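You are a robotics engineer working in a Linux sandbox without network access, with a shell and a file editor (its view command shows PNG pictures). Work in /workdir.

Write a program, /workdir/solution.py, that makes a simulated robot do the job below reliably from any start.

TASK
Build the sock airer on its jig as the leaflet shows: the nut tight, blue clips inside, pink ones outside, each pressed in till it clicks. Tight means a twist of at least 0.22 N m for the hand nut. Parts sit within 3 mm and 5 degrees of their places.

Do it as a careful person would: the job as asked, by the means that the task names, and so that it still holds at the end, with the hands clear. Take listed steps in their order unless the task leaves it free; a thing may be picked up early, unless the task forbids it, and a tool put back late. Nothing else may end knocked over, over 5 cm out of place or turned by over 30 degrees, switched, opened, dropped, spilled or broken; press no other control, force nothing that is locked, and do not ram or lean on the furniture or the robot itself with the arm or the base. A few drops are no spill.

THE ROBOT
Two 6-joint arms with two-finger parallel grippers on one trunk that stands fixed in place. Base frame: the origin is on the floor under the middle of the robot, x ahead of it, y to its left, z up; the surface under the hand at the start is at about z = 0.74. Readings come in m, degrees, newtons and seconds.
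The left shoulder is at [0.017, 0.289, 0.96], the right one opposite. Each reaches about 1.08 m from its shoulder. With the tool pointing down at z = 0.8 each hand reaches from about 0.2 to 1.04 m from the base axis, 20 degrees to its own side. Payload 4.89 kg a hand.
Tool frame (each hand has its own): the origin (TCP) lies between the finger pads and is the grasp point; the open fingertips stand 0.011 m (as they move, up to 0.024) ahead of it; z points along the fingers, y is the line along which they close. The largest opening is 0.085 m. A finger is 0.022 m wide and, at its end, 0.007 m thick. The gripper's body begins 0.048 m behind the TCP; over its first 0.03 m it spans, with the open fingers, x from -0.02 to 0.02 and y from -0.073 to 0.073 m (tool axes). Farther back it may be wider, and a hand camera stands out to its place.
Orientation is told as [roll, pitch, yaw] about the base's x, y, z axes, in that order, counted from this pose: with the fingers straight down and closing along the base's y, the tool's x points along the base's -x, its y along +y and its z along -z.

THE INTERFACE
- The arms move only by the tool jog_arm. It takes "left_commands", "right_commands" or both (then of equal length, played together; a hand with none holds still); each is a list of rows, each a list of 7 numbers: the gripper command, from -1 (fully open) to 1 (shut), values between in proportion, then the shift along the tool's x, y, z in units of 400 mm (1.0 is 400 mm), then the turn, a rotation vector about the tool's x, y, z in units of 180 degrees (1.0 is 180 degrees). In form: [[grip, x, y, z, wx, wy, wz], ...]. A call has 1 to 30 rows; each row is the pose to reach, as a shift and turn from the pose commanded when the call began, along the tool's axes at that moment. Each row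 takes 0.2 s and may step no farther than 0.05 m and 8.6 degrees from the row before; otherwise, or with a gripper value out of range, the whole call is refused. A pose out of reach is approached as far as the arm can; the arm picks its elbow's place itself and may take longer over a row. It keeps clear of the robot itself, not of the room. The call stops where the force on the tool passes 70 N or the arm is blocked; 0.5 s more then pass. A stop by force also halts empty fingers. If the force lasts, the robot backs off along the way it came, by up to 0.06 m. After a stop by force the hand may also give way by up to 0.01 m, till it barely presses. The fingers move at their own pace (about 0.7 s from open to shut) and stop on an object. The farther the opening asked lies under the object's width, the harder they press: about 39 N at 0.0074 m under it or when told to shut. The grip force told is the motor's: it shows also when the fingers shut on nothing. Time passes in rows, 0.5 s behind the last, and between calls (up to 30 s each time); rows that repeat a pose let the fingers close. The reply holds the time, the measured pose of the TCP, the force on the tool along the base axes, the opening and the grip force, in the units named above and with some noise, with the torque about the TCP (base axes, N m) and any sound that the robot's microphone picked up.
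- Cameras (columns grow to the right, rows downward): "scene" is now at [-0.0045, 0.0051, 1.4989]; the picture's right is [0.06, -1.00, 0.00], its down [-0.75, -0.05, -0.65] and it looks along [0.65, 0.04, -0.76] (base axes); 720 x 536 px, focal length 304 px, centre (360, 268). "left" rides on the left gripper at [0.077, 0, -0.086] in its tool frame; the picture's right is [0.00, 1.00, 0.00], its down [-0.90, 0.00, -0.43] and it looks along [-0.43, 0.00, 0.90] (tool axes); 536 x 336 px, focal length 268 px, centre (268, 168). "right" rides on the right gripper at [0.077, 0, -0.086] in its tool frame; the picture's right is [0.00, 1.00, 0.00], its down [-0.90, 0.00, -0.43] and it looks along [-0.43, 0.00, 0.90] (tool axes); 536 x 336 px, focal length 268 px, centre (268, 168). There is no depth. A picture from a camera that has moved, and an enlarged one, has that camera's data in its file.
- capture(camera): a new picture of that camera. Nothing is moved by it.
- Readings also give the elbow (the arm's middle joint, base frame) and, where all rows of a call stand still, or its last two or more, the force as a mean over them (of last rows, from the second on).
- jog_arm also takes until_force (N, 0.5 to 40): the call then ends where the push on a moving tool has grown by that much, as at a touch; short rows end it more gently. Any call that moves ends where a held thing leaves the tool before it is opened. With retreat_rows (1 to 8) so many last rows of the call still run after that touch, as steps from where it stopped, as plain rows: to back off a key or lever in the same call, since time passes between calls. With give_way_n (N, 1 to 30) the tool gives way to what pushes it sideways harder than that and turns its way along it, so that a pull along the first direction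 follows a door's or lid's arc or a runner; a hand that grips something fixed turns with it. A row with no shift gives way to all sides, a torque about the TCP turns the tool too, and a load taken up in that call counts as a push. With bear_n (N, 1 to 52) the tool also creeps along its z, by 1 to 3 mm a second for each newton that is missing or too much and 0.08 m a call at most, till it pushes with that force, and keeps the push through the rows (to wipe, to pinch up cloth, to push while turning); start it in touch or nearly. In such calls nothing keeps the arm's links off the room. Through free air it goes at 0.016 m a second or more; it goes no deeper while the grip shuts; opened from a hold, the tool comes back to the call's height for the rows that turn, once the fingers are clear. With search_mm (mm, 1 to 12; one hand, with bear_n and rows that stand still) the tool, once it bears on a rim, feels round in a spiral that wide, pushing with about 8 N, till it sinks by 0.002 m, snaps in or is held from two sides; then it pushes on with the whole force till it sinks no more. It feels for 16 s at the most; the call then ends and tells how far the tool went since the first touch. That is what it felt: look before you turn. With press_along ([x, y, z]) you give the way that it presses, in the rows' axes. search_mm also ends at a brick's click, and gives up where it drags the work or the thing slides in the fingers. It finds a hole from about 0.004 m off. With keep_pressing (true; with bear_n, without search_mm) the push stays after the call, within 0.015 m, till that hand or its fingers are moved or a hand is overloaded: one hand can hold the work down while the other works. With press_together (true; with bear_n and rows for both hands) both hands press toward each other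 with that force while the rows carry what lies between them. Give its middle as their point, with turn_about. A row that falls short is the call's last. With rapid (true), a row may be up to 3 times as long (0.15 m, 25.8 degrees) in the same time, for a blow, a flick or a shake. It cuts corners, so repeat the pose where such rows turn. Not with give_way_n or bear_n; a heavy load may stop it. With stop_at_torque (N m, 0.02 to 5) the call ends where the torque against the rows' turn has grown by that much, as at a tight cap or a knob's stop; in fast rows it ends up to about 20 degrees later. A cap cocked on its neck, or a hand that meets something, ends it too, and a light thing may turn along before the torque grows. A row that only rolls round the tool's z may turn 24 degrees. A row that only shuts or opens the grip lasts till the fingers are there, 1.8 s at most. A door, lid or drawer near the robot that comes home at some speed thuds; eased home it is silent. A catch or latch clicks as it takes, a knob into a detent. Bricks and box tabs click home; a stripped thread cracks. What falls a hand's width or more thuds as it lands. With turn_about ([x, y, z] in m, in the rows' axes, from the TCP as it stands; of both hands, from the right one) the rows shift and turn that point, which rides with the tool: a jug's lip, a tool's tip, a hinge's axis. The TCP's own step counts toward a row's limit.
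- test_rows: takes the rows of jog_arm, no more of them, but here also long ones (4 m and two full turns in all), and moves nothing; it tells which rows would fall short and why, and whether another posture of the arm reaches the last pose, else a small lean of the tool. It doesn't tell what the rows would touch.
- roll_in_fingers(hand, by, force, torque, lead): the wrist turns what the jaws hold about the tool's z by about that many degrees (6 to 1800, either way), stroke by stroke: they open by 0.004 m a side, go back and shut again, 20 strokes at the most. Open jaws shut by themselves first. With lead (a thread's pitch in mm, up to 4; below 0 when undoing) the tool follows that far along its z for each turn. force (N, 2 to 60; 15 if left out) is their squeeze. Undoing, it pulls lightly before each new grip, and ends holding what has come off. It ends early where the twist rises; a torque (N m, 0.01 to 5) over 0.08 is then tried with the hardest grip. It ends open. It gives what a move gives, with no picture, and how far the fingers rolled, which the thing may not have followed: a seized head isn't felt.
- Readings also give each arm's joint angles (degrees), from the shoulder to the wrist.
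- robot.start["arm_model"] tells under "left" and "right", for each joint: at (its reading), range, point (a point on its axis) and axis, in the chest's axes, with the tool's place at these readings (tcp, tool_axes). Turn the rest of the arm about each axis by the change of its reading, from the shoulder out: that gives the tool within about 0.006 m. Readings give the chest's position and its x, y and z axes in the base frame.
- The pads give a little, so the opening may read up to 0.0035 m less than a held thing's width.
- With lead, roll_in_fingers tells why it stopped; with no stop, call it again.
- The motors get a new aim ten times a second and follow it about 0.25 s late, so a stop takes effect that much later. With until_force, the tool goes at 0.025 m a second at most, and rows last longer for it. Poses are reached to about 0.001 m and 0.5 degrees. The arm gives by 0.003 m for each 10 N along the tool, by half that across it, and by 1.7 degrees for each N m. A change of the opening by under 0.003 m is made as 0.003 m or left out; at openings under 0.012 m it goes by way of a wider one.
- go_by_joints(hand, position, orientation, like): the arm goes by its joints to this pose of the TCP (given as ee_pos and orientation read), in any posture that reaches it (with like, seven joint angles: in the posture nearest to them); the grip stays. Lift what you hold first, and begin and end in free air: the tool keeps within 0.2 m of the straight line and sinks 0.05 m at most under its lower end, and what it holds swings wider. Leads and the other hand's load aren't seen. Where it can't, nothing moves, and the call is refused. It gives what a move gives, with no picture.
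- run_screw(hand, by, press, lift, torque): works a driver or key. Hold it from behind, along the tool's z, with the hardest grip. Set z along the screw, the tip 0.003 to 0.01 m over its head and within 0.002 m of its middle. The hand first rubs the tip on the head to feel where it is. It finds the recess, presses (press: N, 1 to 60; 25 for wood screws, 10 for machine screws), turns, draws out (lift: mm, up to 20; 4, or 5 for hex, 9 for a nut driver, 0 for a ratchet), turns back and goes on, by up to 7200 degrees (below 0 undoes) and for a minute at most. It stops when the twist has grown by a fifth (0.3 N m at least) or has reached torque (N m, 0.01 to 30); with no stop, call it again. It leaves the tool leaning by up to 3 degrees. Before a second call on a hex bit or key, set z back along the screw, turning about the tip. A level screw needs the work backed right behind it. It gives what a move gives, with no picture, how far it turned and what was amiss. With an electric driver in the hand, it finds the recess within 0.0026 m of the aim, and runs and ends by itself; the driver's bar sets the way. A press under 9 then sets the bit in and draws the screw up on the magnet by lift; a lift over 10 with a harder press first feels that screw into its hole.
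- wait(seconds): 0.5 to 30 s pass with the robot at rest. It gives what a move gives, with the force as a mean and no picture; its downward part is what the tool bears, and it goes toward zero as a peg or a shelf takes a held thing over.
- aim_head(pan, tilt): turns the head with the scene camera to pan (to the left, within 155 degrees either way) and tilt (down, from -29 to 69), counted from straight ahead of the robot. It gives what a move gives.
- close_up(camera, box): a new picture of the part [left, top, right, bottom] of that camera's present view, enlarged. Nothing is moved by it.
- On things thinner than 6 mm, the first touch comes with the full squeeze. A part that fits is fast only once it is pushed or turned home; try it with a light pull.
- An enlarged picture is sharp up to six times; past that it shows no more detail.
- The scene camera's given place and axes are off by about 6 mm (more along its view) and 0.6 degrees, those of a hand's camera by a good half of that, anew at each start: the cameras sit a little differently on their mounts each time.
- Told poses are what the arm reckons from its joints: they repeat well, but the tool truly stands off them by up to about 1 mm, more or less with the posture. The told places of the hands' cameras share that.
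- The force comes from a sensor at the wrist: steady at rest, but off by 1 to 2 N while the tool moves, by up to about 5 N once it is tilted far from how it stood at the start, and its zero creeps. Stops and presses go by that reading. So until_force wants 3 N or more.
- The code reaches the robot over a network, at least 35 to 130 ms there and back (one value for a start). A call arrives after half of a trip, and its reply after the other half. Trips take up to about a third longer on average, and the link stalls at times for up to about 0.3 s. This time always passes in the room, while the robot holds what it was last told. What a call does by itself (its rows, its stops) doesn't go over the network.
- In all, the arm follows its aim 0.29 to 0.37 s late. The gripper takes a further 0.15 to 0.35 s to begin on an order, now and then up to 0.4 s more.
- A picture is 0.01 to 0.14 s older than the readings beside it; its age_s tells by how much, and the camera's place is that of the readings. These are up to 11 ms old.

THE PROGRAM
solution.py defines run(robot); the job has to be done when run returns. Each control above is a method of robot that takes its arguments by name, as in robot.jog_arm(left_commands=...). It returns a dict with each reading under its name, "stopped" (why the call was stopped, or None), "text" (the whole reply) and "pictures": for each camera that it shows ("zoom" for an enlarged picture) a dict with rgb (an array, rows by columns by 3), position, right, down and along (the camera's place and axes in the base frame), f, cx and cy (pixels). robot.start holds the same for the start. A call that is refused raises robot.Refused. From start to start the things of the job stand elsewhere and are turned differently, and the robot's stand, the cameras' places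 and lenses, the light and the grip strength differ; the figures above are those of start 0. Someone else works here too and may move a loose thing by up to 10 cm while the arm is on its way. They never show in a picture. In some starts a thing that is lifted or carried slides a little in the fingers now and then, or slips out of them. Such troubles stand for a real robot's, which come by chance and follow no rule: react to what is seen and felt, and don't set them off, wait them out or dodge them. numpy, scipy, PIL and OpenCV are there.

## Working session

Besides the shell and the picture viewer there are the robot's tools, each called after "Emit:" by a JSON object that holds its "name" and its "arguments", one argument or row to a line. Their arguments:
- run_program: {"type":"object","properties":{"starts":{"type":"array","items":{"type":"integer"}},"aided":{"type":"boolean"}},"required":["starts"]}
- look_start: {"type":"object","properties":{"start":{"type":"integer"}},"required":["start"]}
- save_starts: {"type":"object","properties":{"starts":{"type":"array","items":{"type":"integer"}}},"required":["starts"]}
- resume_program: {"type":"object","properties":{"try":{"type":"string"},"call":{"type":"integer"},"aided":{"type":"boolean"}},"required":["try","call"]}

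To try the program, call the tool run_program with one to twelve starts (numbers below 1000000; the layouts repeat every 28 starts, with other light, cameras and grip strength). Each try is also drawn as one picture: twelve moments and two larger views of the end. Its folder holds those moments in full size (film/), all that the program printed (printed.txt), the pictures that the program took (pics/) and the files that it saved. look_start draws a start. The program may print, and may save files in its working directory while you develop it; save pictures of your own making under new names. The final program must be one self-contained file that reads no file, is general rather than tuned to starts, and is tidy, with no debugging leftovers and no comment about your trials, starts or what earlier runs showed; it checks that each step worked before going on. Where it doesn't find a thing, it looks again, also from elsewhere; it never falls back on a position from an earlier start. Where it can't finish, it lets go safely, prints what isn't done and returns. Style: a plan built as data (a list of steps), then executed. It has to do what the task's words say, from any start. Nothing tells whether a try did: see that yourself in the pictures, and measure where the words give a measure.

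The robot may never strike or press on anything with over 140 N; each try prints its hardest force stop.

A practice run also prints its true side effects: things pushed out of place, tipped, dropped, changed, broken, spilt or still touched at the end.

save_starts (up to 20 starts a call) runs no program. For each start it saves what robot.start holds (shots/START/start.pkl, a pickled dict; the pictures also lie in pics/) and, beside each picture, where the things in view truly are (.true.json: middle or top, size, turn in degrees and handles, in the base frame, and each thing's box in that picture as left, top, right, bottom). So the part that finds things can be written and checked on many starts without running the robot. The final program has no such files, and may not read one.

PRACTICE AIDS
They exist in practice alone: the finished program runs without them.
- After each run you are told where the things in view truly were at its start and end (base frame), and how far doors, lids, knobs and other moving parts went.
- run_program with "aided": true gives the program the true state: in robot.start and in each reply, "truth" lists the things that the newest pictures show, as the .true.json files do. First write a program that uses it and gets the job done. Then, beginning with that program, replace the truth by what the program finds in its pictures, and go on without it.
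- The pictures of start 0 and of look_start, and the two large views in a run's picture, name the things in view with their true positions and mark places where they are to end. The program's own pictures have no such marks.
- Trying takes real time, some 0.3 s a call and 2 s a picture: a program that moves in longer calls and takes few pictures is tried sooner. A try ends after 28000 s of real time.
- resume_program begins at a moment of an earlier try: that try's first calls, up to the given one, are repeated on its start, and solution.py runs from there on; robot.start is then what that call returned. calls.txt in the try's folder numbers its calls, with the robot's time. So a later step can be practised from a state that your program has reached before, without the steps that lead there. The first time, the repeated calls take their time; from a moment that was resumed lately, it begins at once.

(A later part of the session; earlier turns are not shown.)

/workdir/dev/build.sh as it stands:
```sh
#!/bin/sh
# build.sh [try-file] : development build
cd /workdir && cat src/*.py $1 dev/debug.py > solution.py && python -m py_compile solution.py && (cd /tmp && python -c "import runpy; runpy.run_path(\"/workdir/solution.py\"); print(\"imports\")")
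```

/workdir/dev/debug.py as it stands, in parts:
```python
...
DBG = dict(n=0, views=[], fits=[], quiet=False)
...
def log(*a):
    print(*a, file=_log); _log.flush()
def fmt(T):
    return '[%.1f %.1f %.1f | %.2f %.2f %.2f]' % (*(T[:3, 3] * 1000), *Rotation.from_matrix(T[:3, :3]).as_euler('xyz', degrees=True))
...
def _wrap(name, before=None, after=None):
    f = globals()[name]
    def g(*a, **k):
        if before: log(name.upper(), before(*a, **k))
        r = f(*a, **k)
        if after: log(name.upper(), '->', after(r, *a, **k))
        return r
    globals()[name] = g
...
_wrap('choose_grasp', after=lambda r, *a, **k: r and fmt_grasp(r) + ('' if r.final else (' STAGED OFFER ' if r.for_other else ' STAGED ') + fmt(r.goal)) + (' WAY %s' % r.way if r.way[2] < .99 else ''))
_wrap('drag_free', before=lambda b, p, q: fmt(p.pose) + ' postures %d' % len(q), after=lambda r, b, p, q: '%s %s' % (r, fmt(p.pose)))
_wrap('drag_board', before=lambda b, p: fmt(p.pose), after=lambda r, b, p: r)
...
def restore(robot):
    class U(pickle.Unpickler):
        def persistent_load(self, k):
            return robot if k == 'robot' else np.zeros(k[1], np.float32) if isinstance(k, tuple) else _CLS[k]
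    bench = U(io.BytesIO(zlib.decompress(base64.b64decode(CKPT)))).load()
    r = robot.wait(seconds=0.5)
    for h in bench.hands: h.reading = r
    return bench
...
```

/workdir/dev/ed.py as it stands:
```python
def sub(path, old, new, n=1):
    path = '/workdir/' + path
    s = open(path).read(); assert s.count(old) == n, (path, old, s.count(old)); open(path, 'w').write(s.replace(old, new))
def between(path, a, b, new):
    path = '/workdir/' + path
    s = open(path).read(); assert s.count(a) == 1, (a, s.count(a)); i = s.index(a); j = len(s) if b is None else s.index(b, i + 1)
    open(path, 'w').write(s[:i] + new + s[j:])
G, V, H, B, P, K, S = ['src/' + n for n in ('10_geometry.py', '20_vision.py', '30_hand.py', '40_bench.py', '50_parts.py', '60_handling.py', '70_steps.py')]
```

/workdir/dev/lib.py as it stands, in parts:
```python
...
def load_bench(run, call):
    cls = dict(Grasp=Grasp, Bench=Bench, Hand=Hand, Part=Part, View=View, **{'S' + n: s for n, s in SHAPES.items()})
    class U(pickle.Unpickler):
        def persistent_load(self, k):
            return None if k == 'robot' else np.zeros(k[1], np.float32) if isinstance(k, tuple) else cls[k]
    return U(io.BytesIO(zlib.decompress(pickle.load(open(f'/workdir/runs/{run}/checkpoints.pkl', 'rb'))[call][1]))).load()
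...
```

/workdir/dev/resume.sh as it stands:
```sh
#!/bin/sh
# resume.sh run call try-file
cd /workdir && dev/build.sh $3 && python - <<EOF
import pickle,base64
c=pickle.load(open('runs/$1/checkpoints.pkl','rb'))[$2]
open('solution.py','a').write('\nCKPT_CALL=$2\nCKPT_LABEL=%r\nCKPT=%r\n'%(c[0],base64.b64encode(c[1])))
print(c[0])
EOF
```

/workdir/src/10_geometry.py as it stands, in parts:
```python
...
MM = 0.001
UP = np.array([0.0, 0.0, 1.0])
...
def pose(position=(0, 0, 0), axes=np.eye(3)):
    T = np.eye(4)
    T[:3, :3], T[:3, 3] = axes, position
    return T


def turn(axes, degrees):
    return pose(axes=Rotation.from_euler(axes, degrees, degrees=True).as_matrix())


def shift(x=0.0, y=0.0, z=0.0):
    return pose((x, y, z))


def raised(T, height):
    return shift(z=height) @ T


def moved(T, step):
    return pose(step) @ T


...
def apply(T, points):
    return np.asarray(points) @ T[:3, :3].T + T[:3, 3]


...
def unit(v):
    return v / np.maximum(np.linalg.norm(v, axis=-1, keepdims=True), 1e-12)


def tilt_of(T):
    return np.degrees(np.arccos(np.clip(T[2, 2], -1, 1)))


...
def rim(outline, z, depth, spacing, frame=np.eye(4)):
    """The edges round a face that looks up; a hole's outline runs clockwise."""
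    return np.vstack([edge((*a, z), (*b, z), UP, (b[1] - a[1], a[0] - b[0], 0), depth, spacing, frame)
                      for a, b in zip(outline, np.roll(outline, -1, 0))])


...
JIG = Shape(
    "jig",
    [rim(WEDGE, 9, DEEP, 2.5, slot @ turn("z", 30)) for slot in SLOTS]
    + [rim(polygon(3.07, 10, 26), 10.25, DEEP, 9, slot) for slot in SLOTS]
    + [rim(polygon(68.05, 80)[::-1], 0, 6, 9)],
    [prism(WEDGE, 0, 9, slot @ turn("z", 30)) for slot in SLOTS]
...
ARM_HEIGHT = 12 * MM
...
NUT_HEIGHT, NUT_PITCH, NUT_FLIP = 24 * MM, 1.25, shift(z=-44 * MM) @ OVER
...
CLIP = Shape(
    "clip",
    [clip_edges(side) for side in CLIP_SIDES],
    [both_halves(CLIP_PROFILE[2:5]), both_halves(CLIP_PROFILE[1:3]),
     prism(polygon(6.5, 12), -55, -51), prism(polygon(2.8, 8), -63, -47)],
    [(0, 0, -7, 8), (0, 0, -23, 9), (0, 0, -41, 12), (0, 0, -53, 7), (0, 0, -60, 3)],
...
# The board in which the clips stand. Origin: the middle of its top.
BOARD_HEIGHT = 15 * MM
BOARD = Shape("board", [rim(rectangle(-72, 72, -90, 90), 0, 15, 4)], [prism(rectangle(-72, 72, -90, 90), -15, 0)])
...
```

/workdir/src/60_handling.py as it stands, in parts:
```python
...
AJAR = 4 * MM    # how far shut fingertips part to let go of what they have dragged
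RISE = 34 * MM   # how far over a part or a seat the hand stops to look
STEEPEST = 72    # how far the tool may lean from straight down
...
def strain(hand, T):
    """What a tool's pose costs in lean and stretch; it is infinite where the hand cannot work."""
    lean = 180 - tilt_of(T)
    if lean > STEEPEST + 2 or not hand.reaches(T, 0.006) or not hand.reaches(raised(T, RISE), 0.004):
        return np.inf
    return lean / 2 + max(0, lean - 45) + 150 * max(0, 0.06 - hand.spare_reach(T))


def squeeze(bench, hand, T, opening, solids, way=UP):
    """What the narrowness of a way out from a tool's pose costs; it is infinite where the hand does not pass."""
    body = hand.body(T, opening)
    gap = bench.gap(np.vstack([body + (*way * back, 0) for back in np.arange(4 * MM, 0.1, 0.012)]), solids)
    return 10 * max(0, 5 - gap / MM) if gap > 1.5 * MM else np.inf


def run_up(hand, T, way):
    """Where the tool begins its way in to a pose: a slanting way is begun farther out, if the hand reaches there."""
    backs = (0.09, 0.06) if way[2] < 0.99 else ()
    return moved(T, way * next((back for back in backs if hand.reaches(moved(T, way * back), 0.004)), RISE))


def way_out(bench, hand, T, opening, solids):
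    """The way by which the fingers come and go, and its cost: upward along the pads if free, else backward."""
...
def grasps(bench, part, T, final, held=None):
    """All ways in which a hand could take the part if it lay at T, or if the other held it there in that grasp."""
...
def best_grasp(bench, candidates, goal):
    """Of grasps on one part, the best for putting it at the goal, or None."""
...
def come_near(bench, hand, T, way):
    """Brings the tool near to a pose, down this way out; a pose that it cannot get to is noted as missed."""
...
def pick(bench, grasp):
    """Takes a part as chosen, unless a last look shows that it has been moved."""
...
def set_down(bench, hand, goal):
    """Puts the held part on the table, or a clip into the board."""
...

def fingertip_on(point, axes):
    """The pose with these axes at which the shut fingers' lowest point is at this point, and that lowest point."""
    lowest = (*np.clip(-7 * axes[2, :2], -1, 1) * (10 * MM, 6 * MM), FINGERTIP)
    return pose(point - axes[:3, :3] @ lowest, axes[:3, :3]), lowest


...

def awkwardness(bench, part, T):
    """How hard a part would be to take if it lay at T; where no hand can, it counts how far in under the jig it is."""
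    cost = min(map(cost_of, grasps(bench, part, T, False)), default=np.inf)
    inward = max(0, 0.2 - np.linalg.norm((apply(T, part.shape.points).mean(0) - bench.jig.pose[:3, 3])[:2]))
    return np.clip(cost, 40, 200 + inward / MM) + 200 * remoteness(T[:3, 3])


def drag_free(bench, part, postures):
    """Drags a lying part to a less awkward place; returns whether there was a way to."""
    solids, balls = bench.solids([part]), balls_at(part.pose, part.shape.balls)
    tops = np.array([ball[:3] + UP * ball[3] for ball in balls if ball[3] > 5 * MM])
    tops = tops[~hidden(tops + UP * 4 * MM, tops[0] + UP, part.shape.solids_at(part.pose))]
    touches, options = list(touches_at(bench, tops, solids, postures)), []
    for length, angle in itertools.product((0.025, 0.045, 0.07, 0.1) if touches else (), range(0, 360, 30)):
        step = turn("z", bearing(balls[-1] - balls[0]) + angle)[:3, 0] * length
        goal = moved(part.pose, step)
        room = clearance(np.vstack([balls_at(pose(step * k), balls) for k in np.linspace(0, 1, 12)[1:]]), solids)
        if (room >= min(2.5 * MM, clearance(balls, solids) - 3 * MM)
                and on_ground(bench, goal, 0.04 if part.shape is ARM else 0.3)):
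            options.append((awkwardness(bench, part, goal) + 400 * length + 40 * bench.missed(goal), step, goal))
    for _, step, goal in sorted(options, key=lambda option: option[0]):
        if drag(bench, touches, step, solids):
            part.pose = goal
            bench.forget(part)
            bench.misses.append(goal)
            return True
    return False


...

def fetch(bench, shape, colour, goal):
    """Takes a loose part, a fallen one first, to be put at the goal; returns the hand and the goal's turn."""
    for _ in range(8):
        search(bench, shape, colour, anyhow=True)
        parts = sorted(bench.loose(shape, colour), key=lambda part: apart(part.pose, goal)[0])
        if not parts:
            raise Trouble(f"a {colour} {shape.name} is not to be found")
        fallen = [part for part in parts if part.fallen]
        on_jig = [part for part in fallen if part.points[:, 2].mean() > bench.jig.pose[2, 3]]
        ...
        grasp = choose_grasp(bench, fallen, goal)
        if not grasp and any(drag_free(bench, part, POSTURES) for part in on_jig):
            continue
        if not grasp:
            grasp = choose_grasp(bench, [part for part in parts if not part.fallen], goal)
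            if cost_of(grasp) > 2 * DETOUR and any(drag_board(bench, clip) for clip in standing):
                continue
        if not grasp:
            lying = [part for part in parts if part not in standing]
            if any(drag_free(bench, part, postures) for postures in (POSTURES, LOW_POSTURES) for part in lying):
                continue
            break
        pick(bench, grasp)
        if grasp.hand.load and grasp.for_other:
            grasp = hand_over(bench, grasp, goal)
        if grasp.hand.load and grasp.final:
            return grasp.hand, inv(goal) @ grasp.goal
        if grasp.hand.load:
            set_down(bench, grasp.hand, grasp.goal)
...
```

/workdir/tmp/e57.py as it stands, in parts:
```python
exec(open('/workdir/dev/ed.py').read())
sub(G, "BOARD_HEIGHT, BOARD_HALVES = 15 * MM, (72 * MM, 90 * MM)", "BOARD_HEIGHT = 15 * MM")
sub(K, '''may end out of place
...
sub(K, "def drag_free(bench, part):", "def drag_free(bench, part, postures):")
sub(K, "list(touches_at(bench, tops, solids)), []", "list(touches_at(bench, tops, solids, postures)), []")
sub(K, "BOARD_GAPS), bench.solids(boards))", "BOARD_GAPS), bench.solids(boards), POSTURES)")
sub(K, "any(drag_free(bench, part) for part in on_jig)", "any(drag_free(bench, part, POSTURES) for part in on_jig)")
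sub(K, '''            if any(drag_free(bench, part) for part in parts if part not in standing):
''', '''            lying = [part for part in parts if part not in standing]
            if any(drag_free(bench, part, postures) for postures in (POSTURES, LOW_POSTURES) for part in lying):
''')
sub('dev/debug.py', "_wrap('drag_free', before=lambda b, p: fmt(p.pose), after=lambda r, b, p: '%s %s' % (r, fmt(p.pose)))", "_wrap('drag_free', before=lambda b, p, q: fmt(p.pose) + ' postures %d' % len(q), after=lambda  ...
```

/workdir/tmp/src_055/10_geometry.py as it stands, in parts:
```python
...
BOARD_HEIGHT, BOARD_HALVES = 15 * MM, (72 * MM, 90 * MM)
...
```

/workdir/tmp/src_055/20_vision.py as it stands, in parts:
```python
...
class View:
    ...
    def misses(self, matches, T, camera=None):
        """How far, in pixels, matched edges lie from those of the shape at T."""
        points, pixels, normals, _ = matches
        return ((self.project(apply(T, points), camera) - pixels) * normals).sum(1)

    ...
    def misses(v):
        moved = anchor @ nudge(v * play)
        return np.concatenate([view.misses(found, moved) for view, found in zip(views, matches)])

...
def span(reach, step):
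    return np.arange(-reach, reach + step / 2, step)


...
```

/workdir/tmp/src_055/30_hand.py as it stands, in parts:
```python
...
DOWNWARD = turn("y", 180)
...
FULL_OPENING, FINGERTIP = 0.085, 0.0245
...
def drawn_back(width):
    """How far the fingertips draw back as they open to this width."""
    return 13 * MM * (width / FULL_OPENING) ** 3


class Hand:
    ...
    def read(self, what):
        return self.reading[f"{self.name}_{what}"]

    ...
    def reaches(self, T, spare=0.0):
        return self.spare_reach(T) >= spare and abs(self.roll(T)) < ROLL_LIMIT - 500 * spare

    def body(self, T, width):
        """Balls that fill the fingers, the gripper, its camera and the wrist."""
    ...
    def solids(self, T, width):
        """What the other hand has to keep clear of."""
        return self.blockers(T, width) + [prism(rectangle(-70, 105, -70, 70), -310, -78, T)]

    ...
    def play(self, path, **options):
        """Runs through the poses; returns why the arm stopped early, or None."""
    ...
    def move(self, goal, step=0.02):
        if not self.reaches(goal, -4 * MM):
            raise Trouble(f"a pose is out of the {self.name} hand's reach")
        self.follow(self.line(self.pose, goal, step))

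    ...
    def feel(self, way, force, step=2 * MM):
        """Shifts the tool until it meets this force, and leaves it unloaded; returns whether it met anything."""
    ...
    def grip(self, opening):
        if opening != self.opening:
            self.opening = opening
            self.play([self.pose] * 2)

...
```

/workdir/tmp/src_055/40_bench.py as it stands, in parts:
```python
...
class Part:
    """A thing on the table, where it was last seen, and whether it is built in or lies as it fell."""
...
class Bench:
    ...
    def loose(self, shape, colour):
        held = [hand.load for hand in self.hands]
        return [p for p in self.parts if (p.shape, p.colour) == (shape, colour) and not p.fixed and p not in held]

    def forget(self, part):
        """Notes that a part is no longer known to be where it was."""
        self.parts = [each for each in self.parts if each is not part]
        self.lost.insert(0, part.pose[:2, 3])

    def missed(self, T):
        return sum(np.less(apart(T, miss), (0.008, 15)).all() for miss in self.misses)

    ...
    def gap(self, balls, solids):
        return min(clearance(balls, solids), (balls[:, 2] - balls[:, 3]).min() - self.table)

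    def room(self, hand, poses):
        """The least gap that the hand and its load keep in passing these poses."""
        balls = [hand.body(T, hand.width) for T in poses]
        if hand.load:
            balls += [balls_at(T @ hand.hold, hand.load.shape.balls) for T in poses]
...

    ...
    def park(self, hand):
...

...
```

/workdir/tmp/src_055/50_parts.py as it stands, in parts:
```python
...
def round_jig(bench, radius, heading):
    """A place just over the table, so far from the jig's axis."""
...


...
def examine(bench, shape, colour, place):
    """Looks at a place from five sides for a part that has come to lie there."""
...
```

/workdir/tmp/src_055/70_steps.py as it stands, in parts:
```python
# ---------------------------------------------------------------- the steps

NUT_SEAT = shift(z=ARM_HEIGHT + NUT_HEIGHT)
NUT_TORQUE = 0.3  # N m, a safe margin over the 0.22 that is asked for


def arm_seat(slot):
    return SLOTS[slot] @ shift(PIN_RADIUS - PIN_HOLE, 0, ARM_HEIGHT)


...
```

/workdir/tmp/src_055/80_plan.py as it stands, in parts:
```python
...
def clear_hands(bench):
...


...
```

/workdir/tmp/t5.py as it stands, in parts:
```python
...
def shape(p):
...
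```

```bash
cd /workdir && cp tmp/src_055/*.py src/ && cat > tmp/e60.py <<'EOF'
exec(open('/workdir/dev/ed.py').read())
sub(G, "BOARD_HEIGHT, BOARD_HALVES = 15 * MM, (72 * MM, 90 * MM)", "BOARD_HEIGHT = 15 * MM")
between(K, "def fingertip_on(", "def awkwardness(", '''# ---------------------------------------------------------------- getting at awkward parts

def postures(step, leans, rolls=(0,)):
    """The tool's axes for headings in these steps, with these leans and rolls."""
    return [turn("ZYZ", angles) @ DOWNWARD for angles in itertools.product(range(0, 360, step), leans, rolls)]


# A manner of dragging a thing: the tool's axes to choose from, how wide the fingers come and how deep they press.
Manner = namedtuple("Manner", "postures opening press")
PRESS = Manner(postures(30, span(STEEPEST, 9)), 0, 3 * MM)
PINCH = Manner(postures(10, span(STEEPEST, 8)), 64 * MM, 0)
RAKE = Manner(postures(10, range(STEEPEST, 20, -8), range(0, 360, 30)), 0, 0)
Touch = namedtuple("Touch", "cost hand tool way manner")


def fingertip_on(point, axes):
    """The pose with these axes at which the shut fingers' lowest point is at this point, and that lowest point."""
    lowest = (*np.clip(-7 * axes[2, :2], -1, 1) * (10 * MM, 6 * MM), FINGERTIP)
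    return pose(point - axes[:3, :3] @ lowest, axes[:3, :3]), lowest


def touches_at(bench, points, solids, manner):
    """The ways to bring the fingertips to one of the points or, if they are open, round it."""
    asides = np.unique(np.array((-0.25, 0, 0.25)) * manner.opening)
    for point, hand, axes, aside in itertools.product(points, bench.hands, manner.postures, asides):
        T = fingertip_on(point, axes)[0] @ shift(y=aside)
        cost = strain(hand, T) + 300 * (np.linalg.norm(point - points.mean(0)) + abs(aside))
        if cost < np.inf and bench.gap(hand.body(T, manner.opening), solids) > -2.5 * MM:
            way, narrow = way_out(bench, hand, T, manner.opening, solids)
            if narrow < np.inf:
                yield Touch(cost + narrow + 50 * bench.missed(T), hand, T, way, manner)


def drag(bench, touches, step, solids):
    """Drags a thing by this step with the fingertips; returns whether one of the touches had room for that."""
    steps = [pose(step * k) for k in np.linspace(0, 1, 12)]
    for _, hand, T, way, (_, opening, press) in sorted(touches, key=cost_of)[:40]:
        if all(strain(hand, P) + squeeze(bench, hand, P, opening, solids, way) < np.inf for P in steps @ T):
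            bench.misses.append(T)
            hand.grip(opening)
            come_near(bench, hand, T, way)
            if hand.feel(-way * RISE, 4, 1 * MM) or hand.feel(-UP * 0.011, 4, 1 * MM):
                if opening:
                    hand.move(raised(hand.pose, 0.5 * MM - T[2, 2] * drawn_back(opening)))
                    hand.grip(0)
                hand.play(steps @ raised(hand.pose, -press), until_force=20)
            hand.grip(max(opening, AJAR))
            hand.play([moved(hand.pose, way * 8 * MM)] * 3)
            hand.move(moved(hand.pose, way * RISE), 0.008)
            return True
    return False


def pull_out(bench, clip):
    """Pulls a clip from under the jig's rim, where pressing on it would roll it; returns whether there was a way to.

    It is pinched askew or, failing that, raked with the fingertips from behind one of its ends.
    """
    outward = clip.points.mean(0) - bench.jig.pose[:3, 3]
    if outward[2] > -0.05 or np.linalg.norm(outward[:2]) > 0.16 or bench.missed(clip.pose) > 1:
        return False
    outward, across = unit(outward * (1, 1, 0)), unit(np.cross(UP, clip.pose[:3, 2]))
    across *= np.copysign(1, across @ outward)
    spine = np.array([(*apply(clip.pose, -UP * z * MM)[:2], bench.table + 2 * MM) for z in (4, 23, 41, 54, 59)])
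    behind = np.vstack([spine[[0, 3, 4]] - across * gap * MM for gap in (12, 16)])
    for manner, points, pull in ((PINCH, spine[:4], outward), (RAKE, behind, across)):
        touches = list(touches_at(bench, points, bench.solids(), manner))
        for length, angle in itertools.product((0.055, 0.04, 0.025), sorted(span(60, 20), key=abs)):
            step = apply(turn("z", angle), pull * length)
            if unit(step) @ outward > 0.4 and drag(bench, touches, step, bench.solids([clip])):
                bench.misses.append(clip.pose)
                clip.pose = moved(clip.pose, step / 2)
                bench.forget(clip)
                return True
    return False


''')
sub(K, '''    tops = np.array([ball[:3] + UP * ball[3] for ball in balls if ball[3] > 5 * MM])
''', '''    tops = np.array([ball[:3] + UP * ball[3] for ball in balls[part.shape.balls[:, 2] > -part.shape.handle[2]]])
''')
sub(K, "list(touches_at(bench, tops, solids)), []", "list(touches_at(bench, tops, solids, PRESS)), []")
sub(K, "BOARD_GAPS), bench.solids(boards))", "BOARD_GAPS), bench.solids(boards), PRESS)")
sub(K, '''            if any(drag_free(bench, part) for part in parts if part not in standing):
''', '''            lying = [part for part in parts if part not in standing]
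            if any((shape is CLIP and pull_out(bench, part)) or drag_free(bench, part) for part in lying):
''')
sub(K, '''def fetch(bench''', '''# ---------------------------------------------------------------- the steps

NUT_SEAT = shift(z=ARM_HEIGHT + NUT_HEIGHT)
NUT_TORQUE = 0.3  # N m, a safe margin over the 0.22 that is asked for


def fetch(bench''')
between(S, "# ---------------------------------------------------------------- the steps", "def arm_seat", "")
EOF
python tmp/e60.py && python - <<'EOF'
exec(open('/workdir/dev/ed.py').read())
sub('dev/debug.py', "_wrap('drag_free', before=lambda b, p, q: fmt(p.pose) + ' postures %d' % len(q), after=lambda r, b, p, q: '%s %s' % (r, fmt(p.pose)))", "_wrap('drag_free', before=lambda b, p: fmt(p.pose), after=lambda r, b, p: '%s %s' % (r, fmt(p.pose)))\n_wrap('pull_out', before=lambda b, p: fmt(p.pose) + ' r %.0f' % (1000 * np.linalg.norm((p.points.mean(0) - b.jig.pose[:3, 3])[:2])), after=lambda r, b, p: '%s %s' % (r, fmt(p.pose)))")
EOF
cat > tmp/cover5.py <<'EOF'
import os; os.environ['OMP_NUM_THREADS']='1'; os.environ['OPENBLAS_NUM_THREADS']='1'
exec(open('/workdir/dev/lib.py').read())
import time,sys
def drag(bench,touches,step,solids):
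    steps = [pose(step * k) for k in np.linspace(0, 1, 12)]
    for c, hand, T, way, (_, opening, press) in sorted(touches, key=cost_of)[:40]:
        if all(strain(hand, P) + squeeze(bench, hand, P, opening, solids, way) < np.inf for P in steps @ T):
            hand.reading=dict(hand.reading); hand.reading[hand.name+'_grip_width']=opening
            try: bench.way(hand,run_up(hand,T,way)); w=''
            except NoWay: w='NOWAY'
            print('pinch' if opening else 'press' if press else 'rake',hand.name[0],'lean %.0f len %.0f'%(180-tilt_of(T),1e3*np.linalg.norm(step)),w,end=' '); return True
    return False
cases=[('056_start161 437 0.137 -10 182.8 0:NONE').split()]+[l.split() for f in (1,2) for l in open(f'tmp/cov2_{f}.txt') if 'grasp' not in l]
for cs in cases[int(sys.argv[1])::2]:
    run,call,r,h,yaw=cs[0],int(cs[1]),*map(float,cs[2:5]); t=time.time()
    b=load_bench(run,call); b.parts=[q for q in b.parts if q not in b.loose(CLIP,'pink')]
    c=round_jig(b,r,h); c[2]=b.table+0.0063
    p=Part(CLIP,'pink',pose(c)@turn('z',yaw)@turn('x',90)@shift(z=0.031)); p.fallen=True; b.parts.append(p)
    print(run[9:],'%.3f %.0f %.0f'%(r,h,yaw),cs[5],end=' ')
    print('' if pull_out(b,p) or drag_free(b,p) else 'NONE','%.0fs'%(time.time()-t),flush=True)
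EOF
(python tmp/cover5.py 0 > tmp/cov5_0.txt 2>&1 & python tmp/cover5.py 1 > tmp/cov5_1.txt 2>&1; wait); cat tmp/cov5_?.txt | sort -k5,5 -s
```

```text
Still running in the background as job /tmp/bash_jobs.1000/3719d6abae6f (pid 17831).
```

```bash
cd /workdir; for i in $(seq 50); do [ -f /tmp/bash_jobs.1000/3719d6abae6f/rc ] && break; sleep 10; done; cat tmp/cov5_?.txt | sort -k5,5 -s
```

```text
161 0.137 -10 183 0:NONE rake r lean 56 len 55   45s
207 0.129 -4 48 0:NONE rake r lean 56 len 55   44s
209 0.123 -0 303 0:NONE rake l lean 48 len 55   54s
216 0.130 -8 103 0:NONE rake l lean 56 len 55   54s
210 0.116 -13 218 0:NONE rake r lean 56 len 55   48s
203 0.104 -92 275 0:NONE pinch r lean 56 len 55   14s
198 0.158 -15 106 0:NONE NONE 1s
207 0.127 -13 326 0:NONE NONE 45s
216 0.102 16 134 0:NONE NONE 57s
216 0.112 -19 65 0:NONE rake r lean 56 len 55   57s
90 0.106 -168 176 0:NONE pinch l lean 56 len 55   26s
96 0.146 10 67 0:NONE NONE 36s
207 0.147 31 330 0:drag rake l lean 40 len 55   50s
198 0.131 -63 53 0:drag pinch r lean 56 len 55   20s
210 0.138 -20 347 0:drag pinch r lean 56 len 40   14s
206 0.115 -79 76 0:drag pinch r lean 48 len 55   23s
206 0.122 -64 249 0:drag pinch r lean 48 len 55   21s
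90 0.117 -110 202 0:drag pinch r lean 40 len 55   26s
96 0.138 -69 246 0:drag pinch r lean 24 len 55   18s
96 0.155 22 250 0:drag press l lean 63 len 100   73s
209 0.120 -112 78 0:drag pinch r lean 56 len 55   26s
201 0.158 32 276 0:drag rake l lean 24 len 25   36s
205 0.136 158 7 0:drag pinch l lean 32 len 55   28s
207 0.133 -67 107 0:drag pinch r lean 56 len 55   17s
201 0.158 -72 75 0:drag press r lean 0 len 25   79s
209 0.143 -146 198 0:drag pinch l lean 40 len 55   30s
207 0.145 -59 119 0:drag pinch r lean 48 len 55   17s
206 0.132 170 22 0:drag pinch l lean 32 len 55   30s
90 0.116 -73 232 0:drag pinch r lean 56 len 55   24s
201 0.135 -96 242 0:drag pinch r lean 32 len 55   23s
96 0.150 -49 297 0:drag pinch r lean 48 len 55   12s
210 0.122 -73 137 0:drag pinch r lean 48 len 55   25s
198 0.109 -85 241 0:drag pinch r lean 56 len 55   20s
206 0.131 -71 279 0:drag pinch r lean 64 len 55   21s
206 0.124 -101 214 0:drag pinch r lean 56 len 55   26s
204 0.154 -16 139 0:drag pinch r lean 8 len 55   19s
206 0.147 -97 107 0:drag rake r lean 48 len 55   83s
```

```bash
cd /workdir && cat > dev/try_pull.py <<'EOF'


def run(robot):
    global PINCH
    bench = restore(robot); DBG['bench'] = bench
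    clip = bench.loose(CLIP, 'pink')[0]; home = np.array((0.66, -0.42, 0))
    goal = pose((0.66, -0.42, bench.table + 0.0063)) @ turn('z', 180) @ turn('x', 90) @ shift(z=0.031)
    g = best_grasp(bench, grasps(bench, clip, clip.pose, False), goal)
    pick(bench, g); set_down(bench, g.hand, g.goal)
    def find(clip):
        bench.forget(clip); examine(bench, CLIP, 'pink', clip.points.mean(0)); return bench.loose(CLIP, 'pink')[0]
    clip = find(clip); rng = np.random.default_rng(3); real, pinch = bench.jig, PINCH; n = 0
    for _ in range(24):
        rake = n % 2 == 0
        PINCH = pinch._replace(postures=[]) if rake else pinch
        c = clip.points.mean(0)
        outs = [turn('z', a)[:3, 0] for a in rng.uniform(0, 360, 40)]
        outs = [o for o in outs if not rake or abs(o @ clip.pose[:3, 2]) < 0.6][:3]
        out = min(outs, key=lambda o: np.linalg.norm((c + 0.05 * o - home)[:2]))
        centre = np.r_[(c - out * rng.uniform(0.12, 0.142))[:2], real.pose[2, 3]]
        jig = Part(JIG, None, pose(centre), True); before = clip.pose
        def rs(T): return np.round(1000 * np.linalg.norm((apply(T, [(0, 0, 0), (0, 0, -0.063)]) - centre)[:, :2], axis=1)).tolist()
        for h in bench.hands: bench.park(h)
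        bench.jig = jig; bench.parts.append(jig)
        try: ok = pull_out(bench, clip)
        except Trouble as t: ok = str(t)
        bench.jig = real; bench.parts.remove(jig)
        if not ok: print('none', rake); continue
        T = bench.misses[-2 if ok is True else -1]; clip = find(clip); n += 1
        bench.parts.append(jig); cost = min(map(cost_of, grasps(bench, clip, clip.pose, False)), default=np.inf); bench.parts.remove(jig)
        print('rake' if rake else 'pinch', ok, 'lean %.0f' % (180 - tilt_of(T)), 'head,stud r', rs(before), '->', rs(clip.pose), 'flat %.0f %.0f' % (abs(before[2, 1]), abs(clip.pose[2, 1])), 'grasp %.0f' % cost)
        if n == 14: break
    clear_hands(bench)
EOF
dev/resume.sh 056_start161 437 dev/try_pull.py
```

```text
imports
fit pink clip 6
```

Emit:
{"name": "resume_program", "arguments": {
  "try": "056_start161",
  "call": 437
}}

```text
start 161: the program ran to its end; ended at 1835 s after 245 calls; force stops 0; side effects: sa pink5 on the floor; picture: runs/060_start161/film.png
truly, at the start (base frame, m): airer arm middle [0.959, 0.124, 0.747], turned -45.0 degrees; airer arm middle [0.642, 0.331, 0.747], turned -42.0 degrees; airer arm middle [0.748, 0.535, 0.747], turned 102.0 degrees; airer arm middle [0.593, 0.518, 0.747], turned -32.0 degrees; airer arm middle [0.714, 0.432, 0.747], turned 12.0 degrees; airer arm middle [0.81, 0.382, 0.747], turned 88.0 degrees; sock clip middle [0.905, -0.231, 0.778], turned 7.0 degrees; sock clip middle [0.853, -0.237, 0.778], turned 7.0 degrees; sock clip middle [0.796, -0.198, 0.778], turned 7.0 degrees; sock clip middle [0.899, -0.186, 0.778], turned 7.0 degrees; sock clip middle [0.785, -0.107, 0.778], turned 7.0 degrees; sock clip middle [0.79, -0.152,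 0.778], turned 7.0 degrees; sock clip middle [0.837, -0.1, 0.778], turned 7.0 degrees; sock clip middle [0.848, -0.192, 0.778], turned 7.0 degrees; sock clip middle [0.894, -0.14, 0.778], turned 7.0 degrees; sock clip middle [0.842, -0.146, 0.778], turned 7.0 degrees
truly, at the end (base frame, m): airer arm middle [0.727, -0.031, 0.825], turned -88.0 degrees; airer arm middle [0.796, 0.011, 0.825], turned -28.0 degrees; airer arm middle [0.655, 0.008, 0.825], turned -149.0 degrees; airer arm middle [0.654, 0.089, 0.825], turned 152.0 degrees; airer arm middle [0.724, 0.131, 0.825], turned 91.0 degrees; airer arm middle [0.794, 0.092, 0.825], turned 32.0 degrees; sock clip middle [0.658, 0.01, 0.854], turned 31.0 degrees; sock clip middle [0.657, 0.087, 0.854], turned -28.0 degrees; sock clip middle [0.791, 0.091, 0.854], turned 32.0 degrees; sock clip middle [0.724, 0.128, 0.854], turned 91.0 degrees; sock clip middle [0.727, -0.028, 0.854], turned 92.0 degrees; sock clip middle [0.794, 0.012, 0.854], turned -28.0 degrees; sock clip middle [0.841, -0.014, 0.854], turned -28.0 degrees; sock clip middle [0.611, -0.018, 0.854], turned 31.0 degrees; sock clip middle [0.609, 0.113, 0.854], turned -28.0 degrees; sock clip middle [0.723, 0.182, 0.854], turned 91.0 degrees
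rake True lean 40 head,stud r [130.0, 164.0] -> [128.0, 187.0] flat 1 1 grasp 50
pinch True lean 32 head,stud r [120.0, 149.0] -> [77.0, 128.0] flat 1 1 grasp inf
rake True lean 40 head,stud r [126.0, 166.0] -> [126.0, 187.0] flat 1 1 grasp 46
pinch True lean 0 head,stud r [117.0, 180.0] -> [172.0, 235.0] flat 1 1 grasp 12
none True
none True
rake True lean 40 head,stud r [134.0, 163.0] -> [132.0, 188.0] flat 1 1 grasp 50
pinch True lean 40 head,stud r [144.0, 120.0] -> [192.0, 135.0] flat 1 1 grasp 12
rake True lean 48 head,stud r [137.0, 155.0] -> [128.0, 178.0] flat 1 1 grasp 72
pinch True lean 24 head,stud r [112.0, 165.0] -> [158.0, 217.0] flat 1 1 grasp 15
none True
rake a pose is out of the right hand's reach lean 56 head,stud r [126.0, 153.0] -> [117.0, 171.0] flat 1 1 grasp 79
CRASH IndexError('list index out of range')
```

```bash
cd /workdir && python - <<'EOF'
L=[l for l in open('runs/060_start161/log.txt') if not l.startswith('  fit')]
idx=[i for i,l in enumerate(L) if l.startswith('PULL_OUT [') and not L[i+1].startswith('PULL')]
for i in (idx[1],idx[5],idx[-2],idx[-1]):
    for l in L[i:i+13]:
        print(l[:150].rstrip().replace("{'until_force': ","{"))
        if l.startswith(('PULL_OUT ->','TROUBLE')): break
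    print()
EOF
```

```text
PULL_OUT [664.3 -391.8 746.0 | 90.78 -0.66 138.99] r 127
    t1168.6 r 2  [0.3598, -0.6003, 1.079] [0.0, -0.1, 0.3] F [0.0, 0.2, 0.8] w 0.0644 0.1
    t1172.2 r 14  [0.639, -0.4849, 0.8439] [-0.1, 32.1, -80.3] F [-0.2, -0.4, 0.9] w 0.0644 0.0
    t1174.2 r 6  [0.6325, -0.4549, 0.7969] [-0.1, 32.1, -79.9] F [0.0, -0.5, 1.0] w 0.0644 0.0
    t1180.9 r 30 {4} [0.63, -0.4376, 0.7683] [-0.1, 32.1, -79.9] F [0.1, -0.4, 0.5] w 0.0644 0.0
    t1183.6 r 11 {4} [0.6301, -0.4377, 0.7608] [-0.1, 32.1, -79.9] F [-0.2, -0.2, 1.4] w 0.0644 0.1 stopped in row 10 (right hand): tou
    t1184.5 r 1  [0.6299, -0.4375, 0.7661] [-0.2, 32.1, -79.9] F [-0.4, -0.5, 0.5] w 0.0644 0.0
    t1186.7 r 2  [0.6294, -0.4375, 0.7662] [0.0, 32.1, -79.8] F [0.1, -0.2, 0.8] w 0.0 31.6
    t1189.8 r 12 {20} [0.6529, -0.4869, 0.7664] [0.0, 32.1, -79.8] F [-0.1, 0.2, 0.3] w 0.0 31.7
    t1191.5 r 2  [0.6528, -0.4868, 0.7664] [0.0, 32.1, -79.8] F [-0.3, 0.3, 0.2] w 0.0635 0.1
    t1192.9 r 3  [0.6533, -0.4915, 0.7727] [0.0, 32.1, -79.8] F [0.0, 0.0, 0.6] w 0.0635 0.1
    t1194.6 r 5  [0.6565, -0.5094, 0.8022] [0.0, 32.1, -79.8] F [0.1, -0.1, 0.5] w 0.0635 0.1
PULL_OUT -> True [676.0 -416.7 746.0 | 90.78 -0.66 138.99]

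PULL_OUT [658.7 -411.2 745.9 | -90.60 1.89 -14.49] r 134
    t1486.6 r 2  [0.3614, -0.5998, 1.0802] [0.2, 0.1, 0.3] F [0.1, -0.3, 1.0] w 0.0641 0.1
    t1491.4 r 20  [0.6253, -0.3595, 0.8351] [0.1, 39.9, 119.9] F [0.6, -0.2, 1.2] w 0.0641 0.1
    t1493.3 r 6  [0.6432, -0.3897, 0.7932] [0.0, 39.9, 119.8] F [0.8, 0.2, 1.5] w 0.0641 0.0
    t1500.1 r 30 {4} [0.654, -0.4088, 0.767] [0.1, 39.9, 119.8] F [0.6, 0.3, 1.4] w 0.0641 0.0
    t1502.7 r 11 {4} [0.6539, -0.4086, 0.761] [0.0, 39.9, 119.8] F [0.7, 0.3, 1.7] w 0.0644 0.1 stopped in row 10 (right hand): touch
    t1503.6 r 1  [0.6538, -0.4087, 0.7652] [0.1, 39.9, 119.8] F [0.7, 0.3, 1.1] w 0.0641 0.1
    t1505.6 r 2  [0.6538, -0.4085, 0.7664] [0.0, 40.0, 119.8] F [0.8, 0.3, 3.5] w 0.0128 44.3
    t1508.7 r 12 {20} [0.6134, -0.3719, 0.7664] [-0.1, 40.4, 119.8] F [2.9, -1.5, 5.1] w 0.0125 44.6
    t1511.1 r 2  [0.6129, -0.3716, 0.7662] [0.0, 40.4, 119.9] F [0.9, -0.1, 0.8] w 0.0641 0.0
    t1512.4 r 3  [0.6101, -0.3673, 0.7719] [0.0, 40.4, 119.9] F [0.7, -0.1, 0.9] w 0.0641 0.0
    t1514.2 r 5  [0.5989, -0.348, 0.7979] [0.0, 40.4, 119.8] F [1.0, 0.4, 0.9] w 0.0641 0.0
PULL_OUT -> True [638.3 -392.8 745.9 | -90.60 1.89 -14.49]

PULL_OUT [643.7 -421.4 745.7 | -90.49 -0.47 52.25] r 132
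    t1731.8 r 2  [0.3597, -0.5978, 1.0814] [-0.1, 0.0, 0.0] F [0.6, -0.3, 0.9] w 0.0 31.9
    t1736.6 r 20  [0.7304, -0.5003, 0.8043] [52.2, 24.6, 82.0] F [1.7, 0.8, 3.4] w 0.0 31.8
    t1738.0 r 3  [0.7159, -0.4876, 0.788] [52.2, 24.6, 82.0] F [1.5, 0.2, 3.1] w 0.0 32.2
    t1744.7 r 30 {4} [0.696, -0.4734, 0.7643] [52.2, 24.6, 82.0] F [1.7, 0.1, 3.4] w 0.0 32.4
    t1746.6 r 11 {4} [0.6961, -0.4734, 0.7613] [52.2, 24.6, 82.0] F [1.3, 0.3, 4.1] w 0.0 33.0 stopped in row 7 (right hand): touch
    t1749.8 r 12 {20} [0.7298, -0.4292, 0.7612] [52.2, 24.6, 82.0] F [1.4, 0.1, 4.0] w 0.0 31.8
    t1751.3 r 2  [0.7297, -0.4291, 0.7616] [52.2, 24.5, 82.0] F [1.0, 1.0, 4.8] w 0.0041 0.0
    t1752.6 r 3  [0.7345, -0.4331, 0.7671] [52.2, 24.6, 82.0] F [1.4, 0.3, 3.1] w 0.0041 0.0
TROUBLE a pose is out of the right hand's reach

PULL_OUT [638.8 -429.4 745.7 | 90.64 0.63 -89.98] r 142
    t1796.0 r 2  [0.3591, -0.5999, 1.0788] [0.2, -0.1, 0.1] F [0.5, -0.5, 1.1] w 0.0641 0.1
    t1799.8 r 15  [0.6931, -0.4309, 0.8] [0.0, 0.3, 49.9] F [0.4, -0.8, 1.6] w 0.0641 0.2
    t1806.5 r 30 {4} [0.6934, -0.4309, 0.7664] [0.0, 0.3, 49.9] F [0.2, -0.6, 0.9] w 0.0641 0.0
    t1809.5 r 11 {4} [0.6936, -0.431, 0.758] [0.0, 0.2, 49.9] F [0.3, -0.5, 2.0] w 0.0641 0.1 stopped in row 11 (right hand): touch
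    t1810.4 r 1  [0.6933, -0.431, 0.7641] [0.0, 0.2, 49.9] F [0.5, -0.3, 0.8] w 0.0641 0.1
    t1812.0 r 2  [0.6933, -0.431, 0.7643] [0.0, 0.3, 49.9] F [0.4, -0.5, 1.6] w 0.0 36.1 stopped in row 1 (right hand): the held thing left the tool;
    t1815.2 r 12 {20} [0.722, -0.384, 0.7642] [0.0, 0.3, 49.9] F [0.2, -0.8, 1.3] w 0.0 36.0 heard: thud
    t1817.1 r 2  [0.722, -0.384, 0.7641] [0.0, 0.3, 49.9] F [0.2, -0.8, 1.2] w 0.0635 0.1
    t1818.5 r 3  [0.7221, -0.3841, 0.7724] [0.0, 0.2, 49.9] F [0.1, -0.6, 1.0] w 0.0635 0.1
    t1820.2 r 5  [0.7222, -0.3841, 0.8063] [0.0, 0.2, 49.9] F [0.4, -0.7, 1.1] w 0.0635 0.1
PULL_OUT -> True [653.1 -405.9 745.7 | 90.64 0.63 -89.98]
```

```bash
cd /workdir && cat > tmp/e61.py <<'EOF'
exec(open('/workdir/dev/ed.py').read())
between(K, "def postures(", "def awkwardness(", '''# The tool's heading, lean and roll for dragging a thing by its top, and a finer choice for under the jig's rim.
POSTURES = list(itertools.product(range(0, 360, 30), span(STEEPEST, 9), [0]))
RAKING_POSTURES = list(itertools.product(range(0, 360, 10), range(STEEPEST, 20, -8), range(0, 360, 30)))


def fingertip_on(point, axes):
    """The pose with these axes at which the shut fingers' lowest point is at this point, and that lowest point."""
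    lowest = (*np.clip(-7 * axes[2, :2], -1, 1) * (10 * MM, 6 * MM), FINGERTIP)
    return pose(point - axes[:3, :3] @ lowest, axes[:3, :3]), lowest


def touches_at(bench, points, solids, postures=POSTURES):
    """The ways to bring the fingertips to one of the points: their cost, the hand, the tool's pose and its way out."""
    for point, hand, posture in itertools.product(points, bench.hands, postures):
        T, _ = fingertip_on(point, turn("ZYZ", posture) @ DOWNWARD)
        cost = strain(hand, T) + 300 * np.linalg.norm(point - points.mean(0))
        if cost < np.inf and bench.gap(hand.body(T, 0), solids) > -2.5 * MM:
            way, narrow = way_out(bench, hand, T, 0, solids)
            if narrow < np.inf:
                yield cost + narrow + 50 * bench.missed(T), hand, T, way


def drag(bench, touches, step, solids, press=3 * MM):
    """Sets the fingertips down, presses so deep and moves them by this step; returns whether a touch had room."""
    steps = [pose(step * k) for k in np.linspace(0, 1, 12)]
    for _, hand, T, way in sorted(touches, key=lambda touch: touch[0])[:40]:
        if (hand.reaches(moved(T, step + way * (RISE + 0.01)))
                and all(strain(hand, P) + squeeze(bench, hand, P, 0, solids, way) < np.inf for P in steps @ T)):
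            bench.misses.append(T)
            hand.grip(0)
            come_near(bench, hand, T, way)
            if hand.feel(-way * RISE, 4, 1 * MM) or hand.feel(-UP * 0.011, 4, 1 * MM):
                hand.play(steps @ raised(hand.pose, -press), until_force=20)
            hand.grip(AJAR)
            hand.play([moved(hand.pose, way * 8 * MM)] * 3)
            hand.move(moved(hand.pose, way * RISE), 0.008)
            return True
    return False


def rake_out(bench, part):
    """Rakes one end of a clip out from under the jig's rim; returns whether it is such a clip and there was a way."""
    outward = part.points.mean(0) - bench.jig.pose[:3, 3]
    if part.shape is not CLIP or outward[2] > -0.05 or np.hypot(*outward[:2]) > 0.16 or bench.missed(part.pose) > 1:
        return False
    outward, across = unit(outward * (1, 1, 0)), unit(np.cross(UP, part.pose[:3, 2]))
    across *= np.copysign(1, across @ outward)
    ends = np.array([(*apply(part.pose, -UP * z * MM)[:2], bench.table + 2 * MM) for z in (4, 54, 59)])
    behind = np.vstack([ends - across * gap * MM for gap in (12, 16)])
    touches = list(touches_at(bench, behind, bench.solids(), RAKING_POSTURES))
    for length, angle in itertools.product((0.055, 0.04, 0.025), sorted(span(60, 20), key=abs)):
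        step = apply(turn("z", angle), across * length)
        if unit(step) @ outward > 0.4 and drag(bench, touches, step, bench.solids([part]), press=0):
            bench.misses.append(part.pose)
            part.pose = moved(part.pose, step / 4)
            bench.forget(part)
            return True
    return False


''')
sub(K, "list(touches_at(bench, tops, solids, PRESS)), []\n", "list(touches_at(bench, tops, solids)), []\n    rolls = part.shape is CLIP and all(tilt_of(T) < 160 for _, _, T, _ in touches)  # if a leaning tool drags it sideways\n")
sub(K, '''            options.append((awkwardness(bench, part, goal) + 400 * length + 40 * bench.missed(goal), step, goal))
''', '''            effort = 400 * length + 40 * bench.missed(goal) + 200 * rolls * np.sin(np.radians(angle)) ** 2
            options.append((awkwardness(bench, part, goal) + effort, step, goal))
''')
sub(K, "bench.solids(boards), PRESS)", "bench.solids(boards))")
sub(K, '''            lying = [part for part in parts if part not in standing]
            if any((shape is CLIP and pull_out(bench, part)) or drag_free(bench, part) for part in lying):
''', '''            if any(rake_out(bench, part) or drag_free(bench, part) for part in parts if part not in standing):
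''')
sub('dev/debug.py', "'pull_out'", "'rake_out'")
EOF
python tmp/e61.py && awk 'length>120{print FILENAME": "FNR}' src/*.py; cat > dev/try_pull.py <<'EOF'


def run(robot):
    bench = restore(robot); DBG['bench'] = bench
    clip = bench.loose(CLIP, 'pink')[0]; home = np.array((0.66, -0.42, 0))
    goal = pose((0.66, -0.42, bench.table + 0.0063)) @ turn('z', 180) @ turn('x', 90) @ shift(z=0.031)
    g = best_grasp(bench, grasps(bench, clip, clip.pose, False), goal)
    pick(bench, g); set_down(bench, g.hand, g.goal)
    bench.ground = cv2.convexHull(np.float32([*bench.ground, (0.6, -0.45)]))[:, 0]
    def find(clip):
        bench.forget(clip); examine(bench, CLIP, 'pink', clip.points.mean(0)); return bench.loose(CLIP, 'pink')[0]
    clip = find(clip); rng = np.random.default_rng(5); real = bench.jig; n = 0
    for _ in range(24):
        rake = n % 3 == 2
        c = clip.points.mean(0)
        outs = [turn('z', a)[:3, 0] for a in rng.uniform(0, 360, 60)]
        outs = [o for o in outs if (abs(o @ clip.pose[:3, 2]) < 0.3 if rake else abs(o @ clip.pose[:3, 2]) > 0.7)][:3]
        out = min(outs, key=lambda o: np.linalg.norm((c + 0.05 * o - home)[:2]))
        centre = np.r_[(c - out * rng.uniform(0.11, 0.135))[:2], real.pose[2, 3]]
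        jig = Part(JIG, None, pose(centre), True); before = clip.pose
        def rs(T): return np.round(1000 * np.linalg.norm((apply(T, [(0, 0, 0), (0, 0, -0.063)]) - centre)[:, :2], axis=1)).tolist()
        for h in bench.hands: bench.park(h)
        bench.jig = jig; bench.parts.append(jig)
        try: ok = (rake_out if rake else drag_free)(bench, clip)
        except Trouble as t: ok = str(t)
        bench.jig = real; bench.parts.remove(jig)
        if not ok: print('none', rake); continue
        want = rs(clip.pose); T = bench.misses[-2 if ok is True else -1]; clip = find(clip); n += 1
        bench.parts.append(jig); cost = min(map(cost_of, grasps(bench, clip, clip.pose, False)), default=np.inf); bench.parts.remove(jig)
        print('rake' if rake else 'press', ok, 'lean %.0f' % (180 - tilt_of(T)), 'head,stud r', rs(before), '->', rs(clip.pose), 'want', want, 'flat %.0f %.0f' % (abs(before[2, 1]), abs(clip.pose[2, 1])), 'grasp %.0f' % cost)
        if n == 12: break
    clear_hands(bench)
EOF
dev/resume.sh 056_start161 437 dev/try_pull.py
```

```text
src/60_handling.py: 502
imports
fit pink clip 6
```

Emit:
{"name": "resume_program", "arguments": {
  "try": "056_start161",
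  "call": 437
}}

```text
start 161: the program ran to its end; ended at 1756 s after 193 calls; force stops 0; side effects: none; picture: runs/061_start161/film.png
truly, at the start (base frame, m): airer arm middle [0.959, 0.124, 0.747], turned -45.0 degrees; airer arm middle [0.642, 0.331, 0.747], turned -42.0 degrees; airer arm middle [0.748, 0.535, 0.747], turned 102.0 degrees; airer arm middle [0.593, 0.518, 0.747], turned -32.0 degrees; airer arm middle [0.714, 0.432, 0.747], turned 12.0 degrees; airer arm middle [0.81, 0.382, 0.747], turned 88.0 degrees; sock clip middle [0.905, -0.231, 0.778], turned 7.0 degrees; sock clip middle [0.853, -0.237, 0.778], turned 7.0 degrees; sock clip middle [0.796, -0.198, 0.778], turned 7.0 degrees; sock clip middle [0.899, -0.186, 0.778], turned 7.0 degrees; sock clip middle [0.785, -0.107, 0.778], turned 7.0 degrees; sock clip middle [0.79, -0.152, 0.778], turned 7.0 degrees; sock clip middle [0.837, -0.1, 0.778], turned 7.0 degrees; sock clip middle [0.848, -0.192, 0.778], turned 7.0 degrees; sock clip middle [0.894, -0.14, 0.778], turned 7.0 degrees; sock clip middle [0.842, -0.146, 0.778], turned 7.0 degrees
truly, at the end (base frame, m): airer arm middle [0.727, -0.031, 0.825], turned -88.0 degrees; airer arm middle [0.796, 0.011, 0.825], turned -28.0 degrees; airer arm middle [0.655, 0.008, 0.825], turned -149.0 degrees; airer arm middle [0.654, 0.089, 0.825], turned 152.0 degrees; airer arm middle [0.724, 0.131, 0.825], turned 91.0 degrees; airer arm middle [0.794, 0.092, 0.825], turned 32.0 degrees; sock clip middle [0.658, 0.01, 0.854], turned 31.0 degrees; sock clip middle [0.657, 0.087, 0.854], turned -28.0 degrees; sock clip middle [0.791, 0.091, 0.854], turned 32.0 degrees; sock clip middle [0.724, 0.128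, 0.854], turned 91.0 degrees; sock clip middle [0.727, -0.028, 0.854], turned 92.0 degrees; sock clip middle [0.794, 0.012, 0.854], turned -28.0 degrees; sock clip middle [0.841, -0.014, 0.854], turned -28.0 degrees; sock clip middle [0.611, -0.018, 0.854], turned 31.0 degrees; sock clip middle [0.609, 0.113, 0.854], turned -28.0 degrees; sock clip middle [0.723, 0.182, 0.854], turned 91.0 degrees
press True lean 45 head,stud r [109.0, 168.0] -> [133.0, 193.0] want [132.0, 193.0] flat 1 1 grasp 43
press True lean 63 head,stud r [138.0, 76.0] -> [163.0, 101.0] want [162.0, 100.0] flat 1 1 grasp 35
rake True lean 64 head,stud r [133.0, 139.0] -> [128.0, 166.0] want [146.0, 152.0] flat 1 1 grasp 107
press True lean 36 head,stud r [115.0, 176.0] -> [138.0, 200.0] want [139.0, 201.0] flat 1 1 grasp 36
press True lean 63 head,stud r [129.0, 78.0] -> [152.0, 97.0] want [151.0, 97.0] flat 1 1 grasp 47
none True
none True
none True
none True
none True
rake True lean 64 head,stud r [109.0, 130.0] -> [104.0, 152.0] want [123.0, 142.0] flat 1 1 grasp 111
press True lean 45 head,stud r [107.0, 170.0] -> [132.0, 194.0] want [132.0, 195.0] flat 1 1 grasp 40
CRASH IndexError('list index out of range')
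```

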